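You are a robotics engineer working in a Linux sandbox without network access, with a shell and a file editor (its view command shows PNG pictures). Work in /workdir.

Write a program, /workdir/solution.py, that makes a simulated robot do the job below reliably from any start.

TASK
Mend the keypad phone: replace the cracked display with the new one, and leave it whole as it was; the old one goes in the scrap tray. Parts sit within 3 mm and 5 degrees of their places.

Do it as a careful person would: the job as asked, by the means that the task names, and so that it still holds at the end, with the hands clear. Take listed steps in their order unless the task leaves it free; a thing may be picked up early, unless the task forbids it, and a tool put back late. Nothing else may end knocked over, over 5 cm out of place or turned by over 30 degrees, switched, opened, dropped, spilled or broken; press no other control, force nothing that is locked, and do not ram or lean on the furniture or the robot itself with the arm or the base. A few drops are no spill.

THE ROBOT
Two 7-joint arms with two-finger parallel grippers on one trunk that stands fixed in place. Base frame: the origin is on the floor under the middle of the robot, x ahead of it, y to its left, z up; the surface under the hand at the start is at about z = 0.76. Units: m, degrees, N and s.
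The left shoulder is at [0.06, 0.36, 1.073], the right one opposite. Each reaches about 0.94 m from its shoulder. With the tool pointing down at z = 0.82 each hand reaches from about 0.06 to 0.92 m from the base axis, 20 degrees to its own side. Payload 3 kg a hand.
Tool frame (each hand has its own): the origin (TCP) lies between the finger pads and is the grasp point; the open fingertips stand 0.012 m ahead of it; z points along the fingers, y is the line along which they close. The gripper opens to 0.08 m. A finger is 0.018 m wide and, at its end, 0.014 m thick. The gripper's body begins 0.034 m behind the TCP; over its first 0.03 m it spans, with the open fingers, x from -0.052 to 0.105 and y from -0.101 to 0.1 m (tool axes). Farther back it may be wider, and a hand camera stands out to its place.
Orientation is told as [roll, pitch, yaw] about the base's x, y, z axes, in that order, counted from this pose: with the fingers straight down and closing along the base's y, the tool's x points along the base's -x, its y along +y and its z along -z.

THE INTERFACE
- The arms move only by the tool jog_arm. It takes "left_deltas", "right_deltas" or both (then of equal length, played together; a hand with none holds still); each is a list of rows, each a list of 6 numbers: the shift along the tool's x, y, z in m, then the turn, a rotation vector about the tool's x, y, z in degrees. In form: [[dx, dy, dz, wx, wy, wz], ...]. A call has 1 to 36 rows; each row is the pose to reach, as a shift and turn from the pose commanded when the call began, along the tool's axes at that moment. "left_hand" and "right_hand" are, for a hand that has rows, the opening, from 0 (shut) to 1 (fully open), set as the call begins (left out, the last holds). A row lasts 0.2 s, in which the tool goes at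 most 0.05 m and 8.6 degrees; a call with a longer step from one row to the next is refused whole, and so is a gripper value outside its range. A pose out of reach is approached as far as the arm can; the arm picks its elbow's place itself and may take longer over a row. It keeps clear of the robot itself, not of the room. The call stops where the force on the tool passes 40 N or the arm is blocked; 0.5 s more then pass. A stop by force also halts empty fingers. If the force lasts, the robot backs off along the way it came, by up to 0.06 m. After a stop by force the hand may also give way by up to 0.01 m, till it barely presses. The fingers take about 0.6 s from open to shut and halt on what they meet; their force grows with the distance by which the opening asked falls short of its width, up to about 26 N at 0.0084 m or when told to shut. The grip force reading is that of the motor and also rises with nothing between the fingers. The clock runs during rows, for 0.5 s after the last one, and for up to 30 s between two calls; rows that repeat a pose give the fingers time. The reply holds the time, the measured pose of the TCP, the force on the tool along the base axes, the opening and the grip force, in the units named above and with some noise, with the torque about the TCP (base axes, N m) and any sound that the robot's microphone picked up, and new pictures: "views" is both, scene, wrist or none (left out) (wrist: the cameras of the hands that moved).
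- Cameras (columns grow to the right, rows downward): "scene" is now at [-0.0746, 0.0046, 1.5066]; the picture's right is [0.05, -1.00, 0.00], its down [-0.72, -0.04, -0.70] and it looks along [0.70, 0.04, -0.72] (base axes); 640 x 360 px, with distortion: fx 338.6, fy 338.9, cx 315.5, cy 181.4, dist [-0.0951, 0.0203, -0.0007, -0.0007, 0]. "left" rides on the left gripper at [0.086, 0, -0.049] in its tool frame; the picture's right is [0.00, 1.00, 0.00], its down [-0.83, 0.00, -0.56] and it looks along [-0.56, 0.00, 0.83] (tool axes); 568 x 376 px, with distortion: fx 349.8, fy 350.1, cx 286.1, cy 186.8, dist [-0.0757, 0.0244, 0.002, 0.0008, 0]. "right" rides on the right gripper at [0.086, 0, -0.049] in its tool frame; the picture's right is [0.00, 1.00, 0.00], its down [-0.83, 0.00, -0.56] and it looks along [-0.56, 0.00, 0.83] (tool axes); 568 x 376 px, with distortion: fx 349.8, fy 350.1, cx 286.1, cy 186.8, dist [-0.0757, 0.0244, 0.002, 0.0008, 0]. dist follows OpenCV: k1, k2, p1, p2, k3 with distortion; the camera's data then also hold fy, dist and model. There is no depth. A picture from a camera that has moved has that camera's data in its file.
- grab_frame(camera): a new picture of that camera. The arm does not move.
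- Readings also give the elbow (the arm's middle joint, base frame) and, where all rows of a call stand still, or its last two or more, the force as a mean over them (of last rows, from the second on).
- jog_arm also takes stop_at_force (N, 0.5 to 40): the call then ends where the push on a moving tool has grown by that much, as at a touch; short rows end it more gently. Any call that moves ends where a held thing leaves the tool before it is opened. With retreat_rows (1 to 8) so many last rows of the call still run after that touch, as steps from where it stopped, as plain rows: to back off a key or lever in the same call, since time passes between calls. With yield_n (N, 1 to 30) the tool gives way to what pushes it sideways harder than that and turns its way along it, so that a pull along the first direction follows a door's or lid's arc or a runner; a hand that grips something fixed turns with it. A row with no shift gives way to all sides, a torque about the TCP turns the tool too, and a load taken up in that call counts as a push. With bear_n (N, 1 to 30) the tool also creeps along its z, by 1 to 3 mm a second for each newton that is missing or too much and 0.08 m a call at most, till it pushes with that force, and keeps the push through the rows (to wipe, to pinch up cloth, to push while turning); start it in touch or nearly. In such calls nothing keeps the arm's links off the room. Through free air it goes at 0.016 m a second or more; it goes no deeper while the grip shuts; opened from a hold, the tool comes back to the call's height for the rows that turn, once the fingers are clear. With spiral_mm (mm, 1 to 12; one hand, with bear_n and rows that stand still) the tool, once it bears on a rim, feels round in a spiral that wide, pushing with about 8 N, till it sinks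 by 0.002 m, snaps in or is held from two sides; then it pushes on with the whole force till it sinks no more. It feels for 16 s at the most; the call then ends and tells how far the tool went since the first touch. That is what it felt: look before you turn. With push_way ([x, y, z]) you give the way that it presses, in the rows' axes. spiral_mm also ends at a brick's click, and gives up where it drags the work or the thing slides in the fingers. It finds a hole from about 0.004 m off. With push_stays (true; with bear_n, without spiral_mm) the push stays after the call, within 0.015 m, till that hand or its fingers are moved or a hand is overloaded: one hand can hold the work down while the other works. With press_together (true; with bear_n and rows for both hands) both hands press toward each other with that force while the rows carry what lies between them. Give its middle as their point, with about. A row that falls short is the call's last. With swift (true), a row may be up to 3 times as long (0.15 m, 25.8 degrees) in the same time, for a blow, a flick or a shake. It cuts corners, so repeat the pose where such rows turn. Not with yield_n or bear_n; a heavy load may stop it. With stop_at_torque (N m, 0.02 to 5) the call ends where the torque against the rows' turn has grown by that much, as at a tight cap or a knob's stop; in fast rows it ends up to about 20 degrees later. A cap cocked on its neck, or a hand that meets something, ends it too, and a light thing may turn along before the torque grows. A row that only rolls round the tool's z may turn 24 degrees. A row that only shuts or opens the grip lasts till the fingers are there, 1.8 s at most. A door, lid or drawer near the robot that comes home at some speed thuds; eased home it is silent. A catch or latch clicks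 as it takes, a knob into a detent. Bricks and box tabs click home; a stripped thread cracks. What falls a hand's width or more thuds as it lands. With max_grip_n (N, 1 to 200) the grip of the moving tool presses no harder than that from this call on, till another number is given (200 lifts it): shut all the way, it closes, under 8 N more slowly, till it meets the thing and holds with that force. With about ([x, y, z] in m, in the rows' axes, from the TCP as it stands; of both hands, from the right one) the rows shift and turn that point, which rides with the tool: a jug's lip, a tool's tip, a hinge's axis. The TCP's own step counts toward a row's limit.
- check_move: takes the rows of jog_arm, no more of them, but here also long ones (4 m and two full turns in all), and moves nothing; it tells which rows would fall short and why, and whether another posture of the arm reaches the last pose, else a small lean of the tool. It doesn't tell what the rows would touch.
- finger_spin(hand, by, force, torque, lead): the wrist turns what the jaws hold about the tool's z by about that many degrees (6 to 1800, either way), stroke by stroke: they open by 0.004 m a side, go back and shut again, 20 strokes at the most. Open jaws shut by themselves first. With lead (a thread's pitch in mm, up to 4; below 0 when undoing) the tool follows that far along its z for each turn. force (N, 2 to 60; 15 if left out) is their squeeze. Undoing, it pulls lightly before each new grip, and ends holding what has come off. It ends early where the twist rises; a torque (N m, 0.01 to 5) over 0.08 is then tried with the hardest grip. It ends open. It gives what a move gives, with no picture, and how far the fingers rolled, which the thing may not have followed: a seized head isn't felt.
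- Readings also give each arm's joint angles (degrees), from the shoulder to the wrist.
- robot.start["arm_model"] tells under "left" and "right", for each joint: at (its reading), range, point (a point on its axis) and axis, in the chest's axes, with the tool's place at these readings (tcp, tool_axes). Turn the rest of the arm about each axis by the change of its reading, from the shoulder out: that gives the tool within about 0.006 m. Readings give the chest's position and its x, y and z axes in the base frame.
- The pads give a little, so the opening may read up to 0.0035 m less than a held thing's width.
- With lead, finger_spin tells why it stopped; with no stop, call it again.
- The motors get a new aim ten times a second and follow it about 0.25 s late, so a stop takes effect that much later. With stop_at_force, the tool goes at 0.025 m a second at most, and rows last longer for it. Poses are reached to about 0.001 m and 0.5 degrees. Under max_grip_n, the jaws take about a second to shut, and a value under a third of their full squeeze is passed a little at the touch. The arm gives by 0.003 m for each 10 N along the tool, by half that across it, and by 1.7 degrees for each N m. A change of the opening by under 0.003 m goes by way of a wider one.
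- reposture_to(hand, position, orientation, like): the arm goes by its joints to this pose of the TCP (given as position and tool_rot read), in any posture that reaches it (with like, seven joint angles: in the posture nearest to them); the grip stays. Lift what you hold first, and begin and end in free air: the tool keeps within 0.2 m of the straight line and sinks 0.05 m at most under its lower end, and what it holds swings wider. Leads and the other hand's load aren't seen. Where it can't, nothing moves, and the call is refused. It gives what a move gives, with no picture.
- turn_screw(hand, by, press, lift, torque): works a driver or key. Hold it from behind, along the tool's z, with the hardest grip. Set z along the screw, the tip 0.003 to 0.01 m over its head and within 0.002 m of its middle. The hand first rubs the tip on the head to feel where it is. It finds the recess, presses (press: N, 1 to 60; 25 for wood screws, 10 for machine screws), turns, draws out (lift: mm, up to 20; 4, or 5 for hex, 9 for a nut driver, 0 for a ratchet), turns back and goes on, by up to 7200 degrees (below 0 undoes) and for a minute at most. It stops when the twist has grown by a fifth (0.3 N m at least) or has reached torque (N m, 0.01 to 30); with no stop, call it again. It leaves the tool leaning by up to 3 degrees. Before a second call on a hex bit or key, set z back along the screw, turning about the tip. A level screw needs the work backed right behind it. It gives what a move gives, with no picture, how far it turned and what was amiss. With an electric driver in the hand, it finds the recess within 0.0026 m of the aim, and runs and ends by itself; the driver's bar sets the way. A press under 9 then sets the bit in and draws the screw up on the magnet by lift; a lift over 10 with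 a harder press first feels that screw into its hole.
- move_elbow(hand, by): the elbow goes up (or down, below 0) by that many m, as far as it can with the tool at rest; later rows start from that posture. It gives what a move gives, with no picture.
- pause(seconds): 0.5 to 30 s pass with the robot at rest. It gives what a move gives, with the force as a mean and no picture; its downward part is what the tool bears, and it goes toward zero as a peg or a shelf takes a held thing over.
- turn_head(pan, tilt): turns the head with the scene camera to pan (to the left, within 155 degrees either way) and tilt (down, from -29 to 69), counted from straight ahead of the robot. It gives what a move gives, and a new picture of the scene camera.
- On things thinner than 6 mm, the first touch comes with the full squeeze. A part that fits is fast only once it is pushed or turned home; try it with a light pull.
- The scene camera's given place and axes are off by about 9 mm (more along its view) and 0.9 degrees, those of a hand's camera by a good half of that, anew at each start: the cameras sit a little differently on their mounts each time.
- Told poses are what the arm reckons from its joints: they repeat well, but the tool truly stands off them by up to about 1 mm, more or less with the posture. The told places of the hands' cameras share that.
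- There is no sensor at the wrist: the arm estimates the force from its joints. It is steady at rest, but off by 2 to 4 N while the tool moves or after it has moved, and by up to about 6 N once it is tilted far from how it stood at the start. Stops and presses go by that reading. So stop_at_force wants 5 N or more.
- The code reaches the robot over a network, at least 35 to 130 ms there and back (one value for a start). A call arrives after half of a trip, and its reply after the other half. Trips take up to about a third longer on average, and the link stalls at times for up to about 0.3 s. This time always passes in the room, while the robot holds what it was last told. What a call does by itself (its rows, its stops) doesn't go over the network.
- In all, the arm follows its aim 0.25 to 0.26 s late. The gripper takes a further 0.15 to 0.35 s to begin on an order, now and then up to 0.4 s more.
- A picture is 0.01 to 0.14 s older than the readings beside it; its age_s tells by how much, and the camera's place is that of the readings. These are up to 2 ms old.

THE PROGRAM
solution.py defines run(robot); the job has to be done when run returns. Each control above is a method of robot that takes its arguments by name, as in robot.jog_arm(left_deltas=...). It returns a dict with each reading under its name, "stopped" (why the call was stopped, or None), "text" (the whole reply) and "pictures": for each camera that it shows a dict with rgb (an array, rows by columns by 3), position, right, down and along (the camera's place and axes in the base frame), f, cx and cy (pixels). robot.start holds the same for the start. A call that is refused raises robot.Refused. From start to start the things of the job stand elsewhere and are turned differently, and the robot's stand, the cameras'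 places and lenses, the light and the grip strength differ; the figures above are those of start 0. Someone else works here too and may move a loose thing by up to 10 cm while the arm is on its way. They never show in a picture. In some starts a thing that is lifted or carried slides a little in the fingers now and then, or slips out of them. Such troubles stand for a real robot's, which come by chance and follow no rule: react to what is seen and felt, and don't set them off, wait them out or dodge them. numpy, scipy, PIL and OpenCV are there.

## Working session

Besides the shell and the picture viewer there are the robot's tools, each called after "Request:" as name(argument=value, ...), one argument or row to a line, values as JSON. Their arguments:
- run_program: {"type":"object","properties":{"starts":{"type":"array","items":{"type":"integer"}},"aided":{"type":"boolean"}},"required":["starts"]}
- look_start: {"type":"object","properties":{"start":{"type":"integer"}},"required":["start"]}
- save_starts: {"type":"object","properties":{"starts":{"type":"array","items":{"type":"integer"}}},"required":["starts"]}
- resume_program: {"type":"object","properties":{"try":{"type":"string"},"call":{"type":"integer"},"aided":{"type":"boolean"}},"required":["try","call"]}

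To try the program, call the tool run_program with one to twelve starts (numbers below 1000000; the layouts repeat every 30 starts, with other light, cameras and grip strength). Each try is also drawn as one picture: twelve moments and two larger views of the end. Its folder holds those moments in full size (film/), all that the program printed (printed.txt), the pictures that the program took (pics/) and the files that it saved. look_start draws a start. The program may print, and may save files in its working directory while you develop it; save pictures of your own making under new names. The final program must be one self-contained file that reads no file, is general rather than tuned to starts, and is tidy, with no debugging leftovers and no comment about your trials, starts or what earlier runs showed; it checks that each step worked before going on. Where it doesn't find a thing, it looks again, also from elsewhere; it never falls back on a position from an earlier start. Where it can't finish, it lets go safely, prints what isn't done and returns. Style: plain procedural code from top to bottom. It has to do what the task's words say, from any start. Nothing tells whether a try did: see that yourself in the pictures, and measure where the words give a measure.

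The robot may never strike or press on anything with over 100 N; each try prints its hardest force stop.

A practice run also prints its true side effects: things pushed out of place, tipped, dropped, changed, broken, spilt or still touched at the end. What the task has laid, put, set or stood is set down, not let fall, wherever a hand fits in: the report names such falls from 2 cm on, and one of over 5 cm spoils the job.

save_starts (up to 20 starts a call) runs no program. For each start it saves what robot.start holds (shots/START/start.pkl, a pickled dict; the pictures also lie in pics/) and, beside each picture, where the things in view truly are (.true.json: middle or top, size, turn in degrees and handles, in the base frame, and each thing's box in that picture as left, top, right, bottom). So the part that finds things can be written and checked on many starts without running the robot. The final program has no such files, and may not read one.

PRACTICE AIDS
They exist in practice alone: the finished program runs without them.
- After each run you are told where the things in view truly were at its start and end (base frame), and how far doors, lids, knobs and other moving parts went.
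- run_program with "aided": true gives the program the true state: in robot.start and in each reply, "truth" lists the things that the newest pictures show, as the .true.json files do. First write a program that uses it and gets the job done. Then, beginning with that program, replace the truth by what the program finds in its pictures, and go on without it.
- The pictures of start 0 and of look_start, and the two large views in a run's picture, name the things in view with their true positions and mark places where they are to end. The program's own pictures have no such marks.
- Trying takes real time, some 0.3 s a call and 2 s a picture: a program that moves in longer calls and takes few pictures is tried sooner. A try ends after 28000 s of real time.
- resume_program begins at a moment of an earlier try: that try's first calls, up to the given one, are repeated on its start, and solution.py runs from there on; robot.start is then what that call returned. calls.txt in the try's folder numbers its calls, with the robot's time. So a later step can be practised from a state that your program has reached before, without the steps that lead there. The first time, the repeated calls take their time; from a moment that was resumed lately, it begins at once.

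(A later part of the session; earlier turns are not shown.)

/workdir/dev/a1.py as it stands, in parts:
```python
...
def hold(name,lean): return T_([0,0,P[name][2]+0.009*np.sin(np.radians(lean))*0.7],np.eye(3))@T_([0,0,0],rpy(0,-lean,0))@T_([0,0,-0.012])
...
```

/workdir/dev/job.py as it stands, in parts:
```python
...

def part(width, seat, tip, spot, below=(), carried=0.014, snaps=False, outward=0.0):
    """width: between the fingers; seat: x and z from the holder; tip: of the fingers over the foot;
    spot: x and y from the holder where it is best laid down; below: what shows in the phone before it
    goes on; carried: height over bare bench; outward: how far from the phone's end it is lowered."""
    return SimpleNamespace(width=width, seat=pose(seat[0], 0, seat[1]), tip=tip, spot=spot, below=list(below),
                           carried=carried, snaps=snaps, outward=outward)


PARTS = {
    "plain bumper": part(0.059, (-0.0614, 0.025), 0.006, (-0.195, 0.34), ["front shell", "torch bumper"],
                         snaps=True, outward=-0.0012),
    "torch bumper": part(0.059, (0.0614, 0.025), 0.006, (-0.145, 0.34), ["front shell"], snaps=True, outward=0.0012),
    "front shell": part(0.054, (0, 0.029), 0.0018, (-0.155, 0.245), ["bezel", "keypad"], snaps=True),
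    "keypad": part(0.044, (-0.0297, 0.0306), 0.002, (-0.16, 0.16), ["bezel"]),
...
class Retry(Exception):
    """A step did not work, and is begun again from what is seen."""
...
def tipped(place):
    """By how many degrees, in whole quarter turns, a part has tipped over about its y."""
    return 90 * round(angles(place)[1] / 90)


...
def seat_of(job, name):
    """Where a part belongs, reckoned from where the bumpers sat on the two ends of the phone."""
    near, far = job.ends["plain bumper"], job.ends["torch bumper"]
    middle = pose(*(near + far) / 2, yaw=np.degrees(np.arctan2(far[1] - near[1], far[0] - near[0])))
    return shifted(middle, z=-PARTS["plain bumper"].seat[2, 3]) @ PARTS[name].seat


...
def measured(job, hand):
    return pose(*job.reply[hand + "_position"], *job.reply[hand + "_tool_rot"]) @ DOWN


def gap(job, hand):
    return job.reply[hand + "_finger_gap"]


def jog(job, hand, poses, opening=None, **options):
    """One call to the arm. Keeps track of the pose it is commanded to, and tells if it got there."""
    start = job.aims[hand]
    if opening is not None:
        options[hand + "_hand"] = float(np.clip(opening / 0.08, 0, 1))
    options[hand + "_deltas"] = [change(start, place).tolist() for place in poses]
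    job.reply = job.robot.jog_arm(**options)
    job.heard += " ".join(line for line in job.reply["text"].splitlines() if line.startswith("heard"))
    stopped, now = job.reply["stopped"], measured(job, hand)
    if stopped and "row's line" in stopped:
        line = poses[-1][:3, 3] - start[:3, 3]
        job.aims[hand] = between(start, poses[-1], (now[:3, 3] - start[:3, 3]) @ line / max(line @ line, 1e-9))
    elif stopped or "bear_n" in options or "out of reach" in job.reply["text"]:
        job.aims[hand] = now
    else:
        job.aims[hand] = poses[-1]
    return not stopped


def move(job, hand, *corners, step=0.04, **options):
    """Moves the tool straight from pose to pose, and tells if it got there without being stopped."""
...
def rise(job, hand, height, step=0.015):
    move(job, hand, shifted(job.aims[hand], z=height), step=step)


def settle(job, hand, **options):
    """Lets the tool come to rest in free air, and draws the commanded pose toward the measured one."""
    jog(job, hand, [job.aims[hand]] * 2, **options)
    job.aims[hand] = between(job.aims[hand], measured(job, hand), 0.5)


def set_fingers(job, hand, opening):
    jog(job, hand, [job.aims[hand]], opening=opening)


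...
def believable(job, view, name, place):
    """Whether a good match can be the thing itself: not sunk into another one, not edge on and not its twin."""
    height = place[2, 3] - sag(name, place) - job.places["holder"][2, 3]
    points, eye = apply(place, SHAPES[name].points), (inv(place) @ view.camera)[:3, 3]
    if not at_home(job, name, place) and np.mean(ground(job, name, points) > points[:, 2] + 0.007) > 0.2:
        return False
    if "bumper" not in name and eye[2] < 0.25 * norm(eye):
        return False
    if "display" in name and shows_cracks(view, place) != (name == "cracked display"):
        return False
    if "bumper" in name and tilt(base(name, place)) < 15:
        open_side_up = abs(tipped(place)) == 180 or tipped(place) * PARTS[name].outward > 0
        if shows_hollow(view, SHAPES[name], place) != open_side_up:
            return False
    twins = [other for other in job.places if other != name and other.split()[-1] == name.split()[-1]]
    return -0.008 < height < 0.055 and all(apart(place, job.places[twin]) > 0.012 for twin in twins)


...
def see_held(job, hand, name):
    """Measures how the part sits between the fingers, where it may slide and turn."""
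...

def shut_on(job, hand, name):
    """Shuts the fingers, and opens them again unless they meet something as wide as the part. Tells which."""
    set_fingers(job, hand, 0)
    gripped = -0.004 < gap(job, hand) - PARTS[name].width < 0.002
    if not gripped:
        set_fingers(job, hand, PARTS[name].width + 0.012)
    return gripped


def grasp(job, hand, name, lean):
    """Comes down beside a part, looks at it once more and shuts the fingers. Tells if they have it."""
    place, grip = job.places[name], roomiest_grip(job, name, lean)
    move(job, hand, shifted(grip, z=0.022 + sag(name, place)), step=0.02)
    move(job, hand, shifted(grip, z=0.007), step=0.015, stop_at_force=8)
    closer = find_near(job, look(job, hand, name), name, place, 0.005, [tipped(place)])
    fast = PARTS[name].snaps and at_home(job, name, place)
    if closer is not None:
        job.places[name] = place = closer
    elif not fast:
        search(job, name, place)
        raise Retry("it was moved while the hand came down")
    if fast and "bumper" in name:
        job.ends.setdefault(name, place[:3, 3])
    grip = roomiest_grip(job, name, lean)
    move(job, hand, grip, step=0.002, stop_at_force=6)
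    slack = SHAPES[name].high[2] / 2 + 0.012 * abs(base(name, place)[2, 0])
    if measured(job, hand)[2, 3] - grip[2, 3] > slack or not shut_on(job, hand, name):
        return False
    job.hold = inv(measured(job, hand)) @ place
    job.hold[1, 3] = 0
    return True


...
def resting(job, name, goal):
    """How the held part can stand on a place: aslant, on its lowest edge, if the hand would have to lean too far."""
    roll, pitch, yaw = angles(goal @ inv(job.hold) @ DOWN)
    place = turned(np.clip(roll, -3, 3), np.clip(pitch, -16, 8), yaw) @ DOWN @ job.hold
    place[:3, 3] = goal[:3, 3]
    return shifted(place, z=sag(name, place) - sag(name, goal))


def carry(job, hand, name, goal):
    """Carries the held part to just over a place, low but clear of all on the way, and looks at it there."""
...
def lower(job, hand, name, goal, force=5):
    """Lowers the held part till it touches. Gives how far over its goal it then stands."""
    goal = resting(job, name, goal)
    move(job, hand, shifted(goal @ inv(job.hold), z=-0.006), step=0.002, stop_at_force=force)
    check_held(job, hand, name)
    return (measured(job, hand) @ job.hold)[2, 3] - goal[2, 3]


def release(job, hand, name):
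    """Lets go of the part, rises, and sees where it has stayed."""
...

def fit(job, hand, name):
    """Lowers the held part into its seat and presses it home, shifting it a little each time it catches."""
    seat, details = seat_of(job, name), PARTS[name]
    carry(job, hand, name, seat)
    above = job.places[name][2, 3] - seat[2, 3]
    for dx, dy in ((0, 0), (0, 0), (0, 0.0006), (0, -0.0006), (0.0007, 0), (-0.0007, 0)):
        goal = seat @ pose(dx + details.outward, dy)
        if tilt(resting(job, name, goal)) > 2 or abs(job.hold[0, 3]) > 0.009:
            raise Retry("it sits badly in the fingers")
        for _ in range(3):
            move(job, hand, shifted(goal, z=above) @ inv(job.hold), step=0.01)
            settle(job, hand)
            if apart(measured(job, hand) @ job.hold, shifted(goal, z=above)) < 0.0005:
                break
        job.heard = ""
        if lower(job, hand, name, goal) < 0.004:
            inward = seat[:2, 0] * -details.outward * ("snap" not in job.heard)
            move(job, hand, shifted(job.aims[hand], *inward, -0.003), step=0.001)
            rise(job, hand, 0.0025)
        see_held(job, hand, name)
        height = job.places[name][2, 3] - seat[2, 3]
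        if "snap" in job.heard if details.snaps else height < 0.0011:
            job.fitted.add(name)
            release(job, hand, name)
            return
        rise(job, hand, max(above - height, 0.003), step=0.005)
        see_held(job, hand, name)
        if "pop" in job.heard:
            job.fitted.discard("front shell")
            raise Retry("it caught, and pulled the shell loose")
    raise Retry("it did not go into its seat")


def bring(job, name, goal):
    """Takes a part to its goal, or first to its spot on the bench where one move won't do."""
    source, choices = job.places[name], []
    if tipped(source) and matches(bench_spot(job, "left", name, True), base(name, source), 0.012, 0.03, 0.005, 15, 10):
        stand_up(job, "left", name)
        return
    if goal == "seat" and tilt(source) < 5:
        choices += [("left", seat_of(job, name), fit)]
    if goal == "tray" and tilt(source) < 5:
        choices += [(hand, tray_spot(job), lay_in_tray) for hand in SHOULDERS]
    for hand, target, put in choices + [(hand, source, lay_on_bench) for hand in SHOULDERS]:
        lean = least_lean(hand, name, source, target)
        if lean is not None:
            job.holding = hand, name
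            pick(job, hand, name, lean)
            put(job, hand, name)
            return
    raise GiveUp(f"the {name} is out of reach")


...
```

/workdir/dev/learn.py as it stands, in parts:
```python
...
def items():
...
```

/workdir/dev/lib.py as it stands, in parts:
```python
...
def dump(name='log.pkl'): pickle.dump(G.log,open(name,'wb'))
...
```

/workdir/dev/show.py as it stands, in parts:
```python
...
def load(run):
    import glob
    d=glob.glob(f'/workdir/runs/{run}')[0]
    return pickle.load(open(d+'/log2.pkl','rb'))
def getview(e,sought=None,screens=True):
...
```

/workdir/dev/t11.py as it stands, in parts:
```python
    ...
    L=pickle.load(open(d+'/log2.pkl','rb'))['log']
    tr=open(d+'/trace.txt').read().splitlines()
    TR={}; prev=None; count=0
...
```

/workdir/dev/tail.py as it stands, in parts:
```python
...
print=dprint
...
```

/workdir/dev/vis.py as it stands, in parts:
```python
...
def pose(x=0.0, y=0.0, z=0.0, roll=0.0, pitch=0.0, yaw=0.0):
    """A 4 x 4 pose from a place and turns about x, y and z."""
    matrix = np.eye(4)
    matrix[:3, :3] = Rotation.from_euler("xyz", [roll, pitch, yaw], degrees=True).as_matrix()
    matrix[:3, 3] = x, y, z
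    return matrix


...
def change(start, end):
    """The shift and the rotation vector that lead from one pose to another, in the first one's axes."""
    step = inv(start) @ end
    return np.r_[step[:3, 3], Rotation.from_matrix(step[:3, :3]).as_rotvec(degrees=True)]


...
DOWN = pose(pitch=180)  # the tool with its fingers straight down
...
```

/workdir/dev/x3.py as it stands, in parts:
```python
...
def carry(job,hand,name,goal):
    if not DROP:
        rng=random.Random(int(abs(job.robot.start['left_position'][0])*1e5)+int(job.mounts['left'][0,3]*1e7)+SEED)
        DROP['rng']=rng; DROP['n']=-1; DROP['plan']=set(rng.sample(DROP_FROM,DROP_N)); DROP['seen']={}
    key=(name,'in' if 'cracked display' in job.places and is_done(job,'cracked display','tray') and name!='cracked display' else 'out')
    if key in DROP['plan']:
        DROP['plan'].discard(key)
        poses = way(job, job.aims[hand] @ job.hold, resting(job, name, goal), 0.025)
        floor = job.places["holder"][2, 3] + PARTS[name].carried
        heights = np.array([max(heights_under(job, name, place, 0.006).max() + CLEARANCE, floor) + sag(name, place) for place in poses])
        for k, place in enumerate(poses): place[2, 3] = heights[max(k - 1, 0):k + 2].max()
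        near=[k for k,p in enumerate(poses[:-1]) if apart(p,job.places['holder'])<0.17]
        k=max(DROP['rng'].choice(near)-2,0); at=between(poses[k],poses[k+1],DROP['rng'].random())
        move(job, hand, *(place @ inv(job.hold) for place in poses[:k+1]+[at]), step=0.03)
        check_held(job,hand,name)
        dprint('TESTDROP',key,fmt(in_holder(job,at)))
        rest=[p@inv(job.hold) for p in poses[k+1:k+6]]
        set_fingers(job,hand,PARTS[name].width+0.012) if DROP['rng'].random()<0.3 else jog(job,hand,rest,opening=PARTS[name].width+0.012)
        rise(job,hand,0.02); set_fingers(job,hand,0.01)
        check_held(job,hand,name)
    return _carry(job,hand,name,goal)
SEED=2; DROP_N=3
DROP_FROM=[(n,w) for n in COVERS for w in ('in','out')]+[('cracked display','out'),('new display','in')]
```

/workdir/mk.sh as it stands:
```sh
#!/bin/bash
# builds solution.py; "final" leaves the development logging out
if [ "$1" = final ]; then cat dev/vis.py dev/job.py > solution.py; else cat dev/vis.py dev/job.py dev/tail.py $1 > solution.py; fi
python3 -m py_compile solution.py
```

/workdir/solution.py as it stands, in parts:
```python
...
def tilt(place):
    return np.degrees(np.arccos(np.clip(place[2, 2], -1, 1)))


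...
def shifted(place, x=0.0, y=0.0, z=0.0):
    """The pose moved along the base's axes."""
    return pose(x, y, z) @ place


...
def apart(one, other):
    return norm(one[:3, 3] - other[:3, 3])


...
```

View /workdir/m1.png

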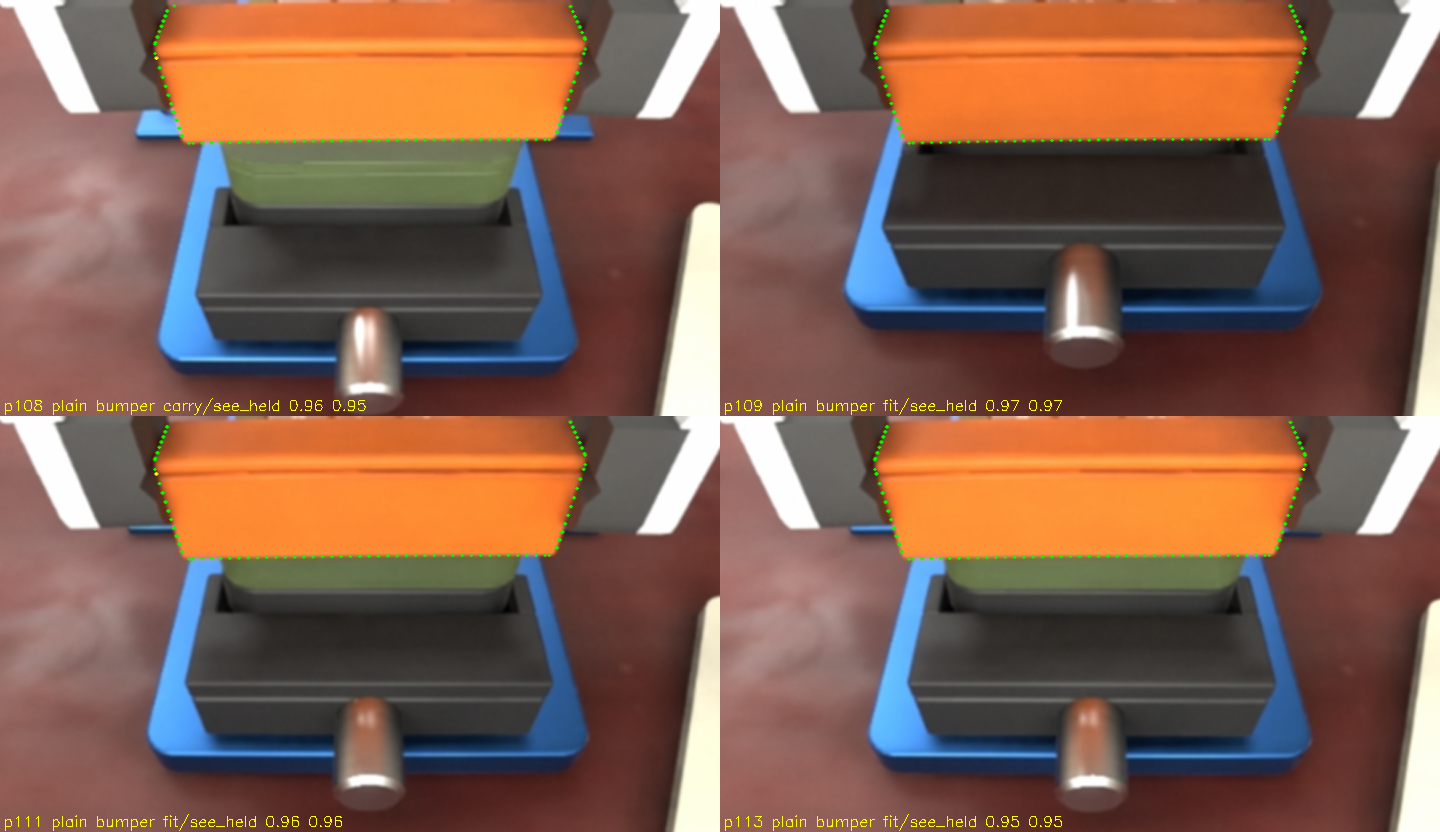

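```bash
cd /workdir/dev; cat > t13.py <<'EOF'
import sys,glob,os,re,ast
sys.argv=['x']
from show import *
rows=[]
for d in sorted(glob.glob('/workdir/runs/01[3-9]_*')+glob.glob('/workdir/runs/02*')):
    if not os.path.exists(d+'/log2.pkl'): continue
    P=pickle.load(open(d+'/log2.pkl','rb'))
    if len(P.get('ends') or {})<2: continue
    job=SimpleNamespace(ends=P['ends'])
    mv={}
    for l in open(d+'/moves.txt'):
        m=re.match(r'(\d+) t\S+ (\S*) (\w+) (\[.*?\]) (\[.*?\]) F(\[.*?\]) gap (\S+)',l)
        if m: mv[int(m[1])]=(m[2],pose(*ast.literal_eval(m[4]),*ast.literal_eval(m[5]))@DOWN,ast.literal_eval(m[6]),float(m[7]),l)
    tr=open(d+'/trace.txt').read().splitlines()
    first={}; hold={}; name=None
    ev=[]
    for l in tr:
        m=re.match(r'\[(\d+) .*?\] +(.*)',l)
        if m: ev.append((int(m[1]),m[2]))
    for k,(n,s) in enumerate(ev):
        m=re.match(r'held (\w+ ?\w*) (\[.*?\])',s)
        if m:
            nm=m[1].strip(); v=ast.literal_eval(m[2]); hold[nm]=DOWN@pose(*np.array(v[:3])/1000,*v[3:])
            if nm not in first:
                c=[i for i in range(n,0,-1) if i in mv and ('shut_on' in mv[i][0] or 'grasp/set_fingers' in mv[i][0])]
                if c: first[nm]=mv[c[0]][1]
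        m=re.match(r'lower (\w+ ?\w*) (\S+)$',s)
        if m and n in mv and 'fit' in mv[n][0]:
            nm=m[1].strip(); h=float(m[2])
            seat=seat_of(job,nm); H=hold[nm]
            pre=mv[n-1][1]; post=mv[n][1]
            vis0=change(seat,pre@H); vis1=change(seat,post@H)
            H0=H.copy(); H0[1,3]=0
            f=first.get(nm if nm!='new display' else 'cracked display')
            t1=(inv(seat)@post@H0)[1,3]-(inv(seat)@f@H0)[1,3] if f is not None else np.nan
            fy=(inv(seat)@f@H0)[1,3] if f is not None else np.nan
            rows.append((os.path.basename(d),n,nm,h,vis0[:2]*1000,vis1[:2]*1000,vis1[3:],t1*1000,fy*1000,H[1,3]*1000,'pop' in mv[n][4]))
pickle.dump(rows,open('fits.pkl','wb'))
for nm in PARTS:
    R=[r for r in rows if r[2]==nm]
    if not R: continue
    ok=[r for r in R if r[3]<4]; bad=[r for r in R if r[3]>=4]
    A=np.array([[*r[4],*r[5],r[7],r[8],r[9]] for r in ok])
    print(nm,len(ok),len(bad),'\n  cols: pre x,y  post x,y  y-vs-first-grip  first-grip-y  hold y\n  mean',np.nanmean(A,0),'\n  sd  ',np.nanstd(A,0),'\n  min ',np.nanmin(A,0),'\n  max ',np.nanmax(A,0))
    for r in bad: print('   ',r[0],r[1],r[3],r[4],r[5],r[6],round(r[7],2),round(r[8],2),round(r[9],2),r[10])
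EOF
python3 t13.py
```

```text
plain bumper 22 7 
  cols: pre x,y  post x,y  y-vs-first-grip  first-grip-y  hold y
  mean [-1.24  0.02 -0.12  0.06 -0.02  0.05  0.03] 
  sd   [0.3  0.33 0.43 0.19 0.24 0.16 0.13] 
  min  [-1.83 -0.97 -1.77 -0.36 -0.69 -0.24 -0.2 ] 
  max  [-0.8   0.88  0.28  0.44  0.33  0.38  0.4 ]
    014_start12 247 9.5 [-0.78 -0.3 ] [-0.91 -0.  ] [-0.   -0.    0.05] 0.0 -0.0 0.0 False
    017_start14 348 14.6 [-1.38  0.18] [-1.48  0.28] [ 0.   -0.19 -0.11] 0.11 0.38 -0.2 False
    018_start26 345 14.4 [-1.31 -0.21] [-0.71  0.39] [ 0.2   0.1  -0.35] 0.52 -0.03 -0.1 False
    019_start20 363 4.3 [-1.43  0.13] [-0.93 -0.57] [ 0.1   0.1  -0.22] -0.8 0.03 0.2 False
    019_start20 371 14.3 [-1.03  0.23] [-1.03  0.33] [ 0.    0.1  -0.12] 0.1 0.03 0.2 False
    019_start20 381 14.3 [-0.94  0.7 ] [-0.94  0.9 ] [-0.   -0.2  -0.02] 0.67 0.03 0.2 True
    019_start20 503 14.3 [-1.37  0.06] [-1.27  0.16] [-0.1  -0.1   0.18] -0.27 0.03 0.4 False
torch bumper 24 11 
  cols: pre x,y  post x,y  y-vs-first-grip  first-grip-y  hold y
  mean [ 1.15  0.1   0.37  0.08  0.02 -0.02  0.08] 
  sd   [0.36 0.3  0.33 0.24 0.23 0.19 0.12] 
  min  [ 0.21 -0.46 -0.06 -0.42 -0.34 -0.37 -0.1 ] 
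  max  [1.97 1.04 1.21 0.61 0.78 0.33 0.5 ]
    014_start10 240 14.1 [ 1.21 -0.16] [ 1.21 -0.36] [-0.1   0.    0.08] -0.44 -0.02 0.1 False
    014_start10 254 14.3 [1.01 0.93] [1.01 1.03] [ 0.1   0.   -0.12] 0.95 -0.02 0.1 False
    014_start10 264 14.3 [ 1.11 -0.07] [ 1.61 -0.04] [0.2  0.   0.38] -0.12 -0.02 0.1 False
    014_start10 274 14.2 [2.11 0.53] [ 2.51 -0.34] [ 0.2   0.   -0.22] -0.42 -0.02 0.1 False
    017_start14 287 14.2 [1.09 0.07] [ 1.39 -0.43] [ 0.1  -0.1  -0.21] -0.28 -0.15 0.0 False
    017_start14 293 13.9 [ 1.22 -0.26] [ 1.32 -0.36] [-0.    0.1   0.09] -0.21 -0.15 0.0 False
    017_start18 290 13.9 [ 1.41 -0.06] [ 1.31 -0.36] [0.3  0.1  0.02] -0.51 0.15 0.0 False
    019_start20 297 14.9 [ 1.17 -0.4 ] [ 1.07 -0.5 ] [ 0.06 -0.   -0.31] -0.33 -0.37 0.2 False
    019_start20 303 4.0 [1.17 0.71] [1.17 0.91] [ 0.05 -0.    0.29] 1.08 -0.37 0.2 False
    019_start20 311 15.0 [ 1.23 -0.76] [ 1.23 -0.66] [-0.05 -0.2  -0.13] -0.49 -0.37 0.2 False
    019_start20 470 14.8 [ 1.26 -0.14] [ 1.36 -0.24] [-0.22  0.01  0.23] -0.39 -0.35 0.5 False
front shell 22 0 
  cols: pre x,y  post x,y  y-vs-first-grip  first-grip-y  hold y
  mean [ 0.03  0.02  0.   -0.03 -0.03  0.01 -0.01] 
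  sd   [0.29 0.28 0.14 0.17 0.23 0.18 0.11] 
  min  [-0.59 -0.73 -0.26 -0.34 -0.45 -0.27 -0.1 ] 
  max  [0.48 0.39 0.23 0.19 0.47 0.38 0.3 ]
keypad 22 0 
  cols: pre x,y  post x,y  y-vs-first-grip  first-grip-y  hold y
  mean [-0.03 -0.08  0.18 -0.09 -0.1   0.02 -0.  ] 
  sd   [0.3  0.28 0.27 0.24 0.41 0.24 0.09] 
  min  [-0.75 -0.69 -0.22 -0.61 -0.82 -0.38 -0.1 ] 
  max  [0.37 0.36 0.73 0.31 0.6  0.52 0.3 ]
bezel 22 0 
  cols: pre x,y  post x,y  y-vs-first-grip  first-grip-y  hold y
  mean [ 0.09  0.04  0.29 -0.17 -0.1  -0.12  0.05] 
  sd   [0.25 0.35 0.31 0.38 0.58 0.28 0.08] 
  min  [-0.68 -0.53 -0.41 -0.77 -1.04 -0.77 -0.1 ] 
  max  [0.46 0.92 0.88 0.61 1.39 0.51 0.3 ]
new display 21 0 
  cols: pre x,y  post x,y  y-vs-first-grip  first-grip-y  hold y
  mean [ 0.08  0.04  0.21 -0.02  0.04 -0.08  0.01] 
  sd   [0.26 0.21 0.31 0.2  0.37 0.32 0.06] 
  min  [-0.32 -0.37 -0.32 -0.44 -0.78 -0.56 -0.1 ] 
  max  [0.71 0.45 0.68 0.38 0.73 0.55 0.2 ]
```

```bash
cd /workdir; awk '$1>=474 && $1<=490' runs/019_start20/moves.txt | cut -c1-200; echo; grep -E "heard" runs/01[1-9]_*/moves.txt | sed -E 's/^runs\/([^/]*)\/moves.txt:[0-9]+ t[0-9.]+ ([^ ]*) .*(heard[^]]*)\].*/\2 \3/' | sed -E 's/^(bring\/)+//' | sort | uniq -c | sort -rn; grep -E "heard: pop" runs/01[1-9]_*/moves.txt | grep -v "/pick " | cut -c1-190
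```

```text
474 t702.4 bring/bring/fit left [0.8516, 0.1451, 0.8254] [-1.5, -6.2, -0.3] F[1.4, 0.3, 0.1] gap 0.0586  
475 t703.4 bring/bring/fit left [0.8515, 0.1449, 0.8251] [-1.4, -6.2, -0.3] F[1.6, 1.2, 1.4] gap 0.0586  
476 t704.2 bring/bring/fit left [0.8508, 0.1448, 0.8244] [-0.9, -6.1, -0.4] F[-0.7, 1.3, -0.1] gap 0.0586  
477 t705.2 bring/bring/fit left [0.8508, 0.1447, 0.8246] [-0.9, -6.1, -0.4] F[-0.9, 1.8, 0.0] gap 0.0586  
478 t708.4 bring/bring/fit/lower left [0.8504, 0.1445, 0.8034] [-0.7, -6.2, -0.4] F[-5.5, 1.5, 2.3] gap 0.0586 TOUCH ['heard: snap']
479 t709.6 bring/bring/fit left [0.8503, 0.1444, 0.8032] [-0.4, -6.4, -0.4] F[-11.5, 0.0, 7.4] gap 0.0586  
480 t710.4 bring/bring/fit left [0.8501, 0.1444, 0.8031] [-0.3, -6.4, -0.4] F[-7.8, -2.2, 2.6] gap 0.0586  
481 t711.4 bring/bring/fit/see_held left [0.8501, 0.1444, 0.8031] [-0.2, -6.4, -0.4] F[-5.4, 1.2, 1.5] gap 0.0586  
482 t713.4 bring/bring/fit/release/set_fingers left [0.85, 0.1444, 0.803] [-0.1, -6.4, -0.3] F[-1.8, 0.9, 3.0] gap 0.0676  ['heard: pop']
483 t714.6 bring/bring/fit/release left [0.8509, 0.1449, 0.8337] [-1.1, -6.6, -0.7] F[0.2, 0.2, 1.6] gap 0.0676  
484 t715.6 bring/bring/fit/release left [0.8508, 0.145, 0.8334] [-1.1, -6.6, -0.7] F[-1.3, 0.9, 0.4] gap 0.0676  
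485 t717.7 steps_to_mend/inspect/inspect/travel left [0.7893, 0.1455, 0.8342] [-0.4, -0.1, -0.3] F[-0.5, 0.7, 1.3] gap 0.0655  
486 t718.7 steps_to_mend/inspect/inspect left [0.7894, 0.1455, 0.8341] [-0.4, -0.1, -0.3] F[-0.8, 0.5, 1.1] gap 0.0655  
487 t720.5 steps_to_mend/inspect/inspect/travel left [0.849, 0.1456, 0.8339] [-0.2, -5.8, -0.3] F[-1.3, -0.2, 2.5] gap 0.0706  
488 t721.5 steps_to_mend/inspect/inspect left [0.8492, 0.1454, 0.8343] [-0.2, -5.9, -0.3] F[-1.4, 0.2, 2.3] gap 0.0706  
489 t725.8 bring/bring/pick/inspect/inspect/travel left [0.5959, 0.4868, 0.8303] [0.2, 0.0, -0.6] F[0.1, -1.0, 1.6] gap 0.0706  
490 t726.8 bring/bring/pick/inspect/inspect left [0.5959, 0.487, 0.8303] [0.2, 0.0, -0.6] F[0.4, -0.5, 2.2] gap 0.0706  

     98 pick heard: pop'
     81 fit/lower heard: snap'
      2 pick/grasp/shut_on/set_fingers heard: pop'
      1 fit/release/set_fingers heard: pop'
      1 fit/lower heard: pop'
      1 fit heard: snap'
      1 fit heard: pop, pop'
      1 clear_hands heard: snap'
runs/013_start1/moves.txt:278 t422.4 bring/bring/fit left [0.7266, 0.0951, 0.823] [-0.6, -8.9, 1.3] F[0.5, -0.1, -1.6] gap 0.0585  ['heard: pop, pop']
runs/016_start4/moves.txt:49 t79.0 pick left [0.8497, 0.1949, 0.8094] [-0.4, -2.9, -0.4] F[1.5, -0.8, 0.5] gap 0.0584  ['heard: pop']
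runs/016_start6/moves.txt:49 t79.1 pick left [0.7508, 0.0445, 0.8086] [0.0, 0.0, 0.0] F[-1.3, 0.2, -0.5] gap 0.0584  ['heard: pop']
runs/017_start18/moves.txt:34 t54.7 bring/bring/pick/grasp/shut_on/set_fingers left [0.6776, 0.1449, 0.8028] [-0.1, 0.0, 0.0] F[-0.5, -0.3, -0.4] gap 0.0586  ['heard: pop']
runs/019_start20/moves.txt:50 t81.1 bring/bring/pick/grasp/shut_on/set_fingers left [0.8494, 0.1446, 0.8048] [0.0, -7.0, -1.8] F[-1.9, 0.3, 1.9] gap 0.0586  ['heard: pop']
runs/019_start20/moves.txt:381 t557.5 bring/bring/fit/lower left [0.7265, 0.1453, 0.8176] [0.2, -0.2, -0.2] F[-1.1, 0.2, 0.3] gap 0.0586 TOUCH ['heard: pop']
runs/019_start20/moves.txt:482 t713.4 bring/bring/fit/release/set_fingers left [0.85, 0.1444, 0.803] [-0.1, -6.4, -0.3] F[-1.8, 0.9, 3.0] gap 0.0676  ['heard: pop']
```

```bash
cd /workdir; awk '$1>=96 && $1<=115' runs/019_start25/moves.txt | cut -c1-170; echo; for n in plain torch front keypad bezel cracked new; do :; done; python3 - <<'EOF'
import glob,re,collections
G=collections.defaultdict(list)
for d in sorted(glob.glob('/workdir/runs/01[3-9]_*')):
    try: tr=open(d+'/trace.txt').read().splitlines()
    except: continue
    ev=[(int(m[1]),m[2]) for m in (re.match(r'\[(\d+) .*?\] ===== (.*) \w+$',l) for l in tr) if m]
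    prev=''
    for l in open(d+'/moves.txt'):
        m=re.match(r'(\d+) t\S+ (\S*) .* gap (\S+)',l)
        if m and 'grasp/shut_on/set_fingers' in m[2] and 'shut_on' not in prev:
            nm=[n for k,n in ev if k<int(m[1])][-1]; G[nm].append(float(m[3])*1000)
        if m: prev=m[2]
for k,v in G.items(): print(k,len(v),sorted(collections.Counter(round(x,1) for x in v).items()))
EOF
```

```text
96 t151.4 bring/bring/pick/inspect/inspect left [0.661, 0.1439, 0.8339] [0.3, 0.0, 0.1] F[0.6, 0.2, 0.1] gap 0.0564  
97 t152.3 bring/bring/pick/grasp left [0.6598, 0.1439, 0.8248] [-0.2, -0.1, 0.1] F[-0.5, 0.2, 0.2] gap 0.0564  
98 t153.4 bring/bring/pick/grasp left [0.6594, 0.1439, 0.8095] [-0.2, 0.0, 0.1] F[-0.4, 0.8, 0.2] gap 0.0564  
99 t154.4 bring/bring/pick/grasp left [0.6595, 0.144, 0.8096] [-0.2, -0.1, 0.1] F[-0.2, 0.7, -0.2] gap 0.0564  
100 t155.8 bring/bring/pick/grasp left [0.6593, 0.1447, 0.8028] [-0.2, -0.1, 0.1] F[0.1, 0.0, 0.3] gap 0.0564  
101 t157.4 bring/bring/pick/grasp/shut_on/set_fingers left [0.6592, 0.1446, 0.8027] [0.2, 0.0, 0.1] F[-0.8, -0.8, 0.3] gap 0.0488  
102 t158.6 bring/bring/pick/grasp/shut_on/set_fingers left [0.6592, 0.1445, 0.8027] [0.2, 0.0, 0.1] F[-0.6, -0.7, 0.1] gap 0.0559  
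103 t159.7 bring/bring/pick left [0.6597, 0.1443, 0.8328] [0.2, 0.0, 0.1] F[-0.4, 0.6, -0.5] gap 0.0559  
104 t160.9 bring/bring/pick/inspect/inspect/travel left [0.6597, 0.1441, 0.8327] [0.2, 0.0, 0.1] F[-0.8, 0.4, -0.2] gap 0.0559  
105 t161.9 bring/bring/pick/inspect/inspect left [0.6597, 0.1441, 0.8328] [0.2, 0.0, 0.1] F[-0.8, 0.3, -0.4] gap 0.0559  
106 t163.2 bring/bring/pick/inspect/inspect/travel left [0.6597, 0.1441, 0.8328] [0.2, 0.0, 0.1] F[-0.7, 0.4, -0.5] gap 0.0559  
107 t164.1 bring/bring/pick/inspect/inspect left [0.6597, 0.1441, 0.8328] [0.2, 0.0, 0.1] F[-0.9, 0.3, -0.5] gap 0.0559  
108 t164.9 bring/bring/pick/grasp left [0.6597, 0.1442, 0.8256] [-0.3, 0.0, 0.5] F[0.7, -0.1, -0.3] gap 0.0559  
109 t166.1 bring/bring/pick/grasp left [0.6594, 0.1442, 0.8105] [-0.3, 0.0, 0.5] F[-0.1, -0.4, 1.3] gap 0.0559  
110 t167.1 bring/bring/pick/grasp left [0.6594, 0.1442, 0.8107] [-0.3, 0.0, 0.5] F[0.1, -0.3, 1.4] gap 0.0559  
111 t168.5 bring/bring/pick/grasp left [0.6599, 0.1451, 0.803] [-0.3, 0.0, 0.0] F[0.7, -0.3, -0.1] gap 0.0559  
112 t170.2 bring/bring/pick/grasp/shut_on/set_fingers left [0.66, 0.1446, 0.8039] [0.1, 0.0, -0.3] F[-0.5, -0.1, 1.9] gap 0.0431  
113 t171.2 bring/bring/pick left [0.6597, 0.145, 0.8091] [0.2, 0.0, -0.3] F[-0.2, -0.9, -0.3] gap 0.0431  
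114 t171.9 bring/bring/pick left [0.6598, 0.1444, 0.817] [0.2, 0.0, -0.3] F[-0.2, -0.1, 0.5] gap 0.0431  
115 t172.9 bring/bring/pick/see_held left [0.6599, 0.1444, 0.8174] [0.2, 0.0, -0.3] F[0.2, -0.3, 0.3] gap 0.0431  

plain bumper 54 [(58.3, 3), (58.4, 13), (58.5, 10), (58.6, 22), (58.7, 3), (58.8, 3)]
torch bumper 50 [(58.3, 5), (58.4, 6), (58.5, 8), (58.6, 24), (58.7, 4), (58.8, 3)]
front shell 45 [(53.0, 8), (53.1, 3), (53.2, 9), (53.3, 8), (53.4, 13), (53.6, 3), (53.8, 1)]
keypad 48 [(42.7, 2), (42.8, 10), (42.9, 4), (43.0, 4), (43.1, 6), (43.2, 16), (43.4, 1), (43.5, 2), (43.6, 1), (43.7, 1), (48.8, 1)]
bezel 43 [(42.5, 5), (42.6, 7), (42.7, 9), (42.8, 15), (42.9, 6), (43.2, 1)]
cracked display 24 [(0.0, 1), (38.7, 2), (38.8, 9), (38.9, 4), (39.0, 7), (39.1, 1)]
new display 25 [(38.7, 3), (38.8, 10), (38.9, 3), (39.0, 6), (39.1, 3)]
```

```bash
cd /workdir/dev; cp job.py job_v4b.py; python3 - <<'EOF'
j=open('job.py').read()
def rep(a,b):
    global j
    assert j.count(a)==1,(j.count(a),a)
    j=j.replace(a,b)
rep('''    job.heard += " ".join(line for line in job.reply["text"].splitlines() if line.startswith("heard"))
''','''    sounds = " ".join(line for line in job.reply["text"].splitlines() if line.startswith("heard"))
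    job.heard += sounds
    if "pop" in sounds:  # some catch has let go, so none of them is trusted any longer
        job.fitted = {name for name in job.fitted if not PARTS[name].snaps}
''')
rep('''def part(width, seat, tip, spot, below=(), carried=0.014, snaps=False, outward=0.0):''',
    '''def part(width, seat, tip, spot, below=(), carried=0.014, snaps=False, end=0):''')
rep('''outward: how far from the phone's end it is lowered."""''','''end: which end of the phone it goes on, -1 or 1."""''')
rep('''carried=carried, snaps=snaps, outward=outward)''','''carried=carried, snaps=snaps, end=end)''')
rep('''snaps=True, outward=-0.0012),''','''snaps=True, end=-1),''')
rep('''snaps=True, outward=0.0012),''','''snaps=True, end=1),''')
rep('''tipped(place) * PARTS[name].outward > 0''','''tipped(place) * PARTS[name].end > 0''')
a=j.index('def shut_on('); b=j.index('def grasp(')
j=j[:a]+'''def shut_on(job, hand, name):
    """Shuts the fingers, and tells if they meet something as wide as the part. If not, they are left open.

    Where they meet something wider they try a little higher, and where they meet less, a little lower.
    """
    for _ in range(3):
        set_fingers(job, hand, 0)
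        surplus = gap(job, hand) - PARTS[name].width
        if -0.004 < surplus < 0.002:
            return True
        set_fingers(job, hand, PARTS[name].width + 0.012)
        move(job, hand, shifted(job.aims[hand], z=0.0008 * np.sign(surplus)), step=0.001, stop_at_force=6)
    return False


'''+j[b:]
a=j.index('def fit('); b=j.index('def bring(')
j=j[:a]+'''def fit(job, hand, name):
    """Lowers the held part into its seat and presses it home, shifting it a little each time it catches.

    A bumper goes down just clear of the phone's end and is then drawn against it.
    """
    seat, details = seat_of(job, name), PARTS[name]
    carry(job, hand, name, seat)
    above = job.places[name][2, 3] - seat[2, 3]
    for dx, dy in ((0, 0), (0, 0), (0, 0.0005), (0, -0.0005), (0.0007, 0), (-0.0007, 0)):
        goal = seat @ pose(dx + 0.0012 * details.end, dy + 0.0002 * details.end)
        if tilt(resting(job, name, goal)) > 2 or abs(job.hold[0, 3]) > 0.009:
            raise Retry("it sits badly in the fingers")
        for _ in range(3):
            move(job, hand, shifted(goal, z=above) @ inv(job.hold), step=0.01)
            settle(job, hand)
            if apart(measured(job, hand) @ job.hold, shifted(goal, z=above)) < 0.0005:
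                break
        job.heard = ""
        if lower(job, hand, name, goal) < 0.004 and "snap" not in job.heard:
            move(job, hand, shifted(job.aims[hand], *(-0.0012 * details.end * seat[:2, 0]), -0.003), step=0.001)
            rise(job, hand, 0.0025)
        see_held(job, hand, name)
        height = job.places[name][2, 3] - seat[2, 3]
        if job.heard.rfind("snap") > job.heard.rfind("pop") if details.snaps else height < 0.0011:
            job.fitted.add(name)
            release(job, hand, name)
            return
        rise(job, hand, max(above - height, 0.003), step=0.005)
        see_held(job, hand, name)
        if "pop" in job.heard:
            raise Retry("it caught, and a catch let go")
    raise Retry("it did not go into its seat")


'''+j[b:]
open('job.py','w').write(j)
EOF
grep -n "outward" job.py; cd ..; ./mk.sh; awk 'length>120' solution.py | head -3 | cut -c1-60; sed -n '/^def part/,/^COVERS/p' dev/job.py
```

```text
            LOG.append(dict(n=CUR.get('n',0),stack=stack,nam
                            places=dict(j.places) if j else 
        if (st and 'as much as was asked' not in st) or extr
def part(width, seat, tip, spot, below=(), carried=0.014, snaps=False, end=0):
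    """width: between the fingers; seat: x and z from the holder; tip: of the fingers over the foot;
    spot: x and y from the holder where it is best laid down; below: what shows in the phone before it
    goes on; carried: height over bare bench; end: which end of the phone it goes on, -1 or 1."""
    return SimpleNamespace(width=width, seat=pose(seat[0], 0, seat[1]), tip=tip, spot=spot, below=list(below),
                           carried=carried, snaps=snaps, end=end)


PARTS = {
    "plain bumper": part(0.059, (-0.0614, 0.025), 0.006, (-0.195, 0.34), ["front shell", "torch bumper"],
                         snaps=True, end=-1),
    "torch bumper": part(0.059, (0.0614, 0.025), 0.006, (-0.145, 0.34), ["front shell"], snaps=True, end=1),
    "front shell": part(0.054, (0, 0.029), 0.0018, (-0.155, 0.245), ["bezel", "keypad"], snaps=True),
    "keypad": part(0.044, (-0.0297, 0.0306), 0.002, (-0.16, 0.16), ["bezel"]),
    "bezel": part(0.044, (0.026, 0.032), 0.0008, (-0.16, 0.08), ["new display"]),
    "cracked display": part(0.04, (0.0256, 0.0307), 0.0021, (-0.165, -0.01), carried=0.022),
    "new display": part(0.04, (0.0256, 0.0307), 0.0018, (-0.165, -0.01), carried=0.022),
}
COVERS = ["plain bumper", "torch bumper", "front shell", "keypad", "bezel"]  # from the top down
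```

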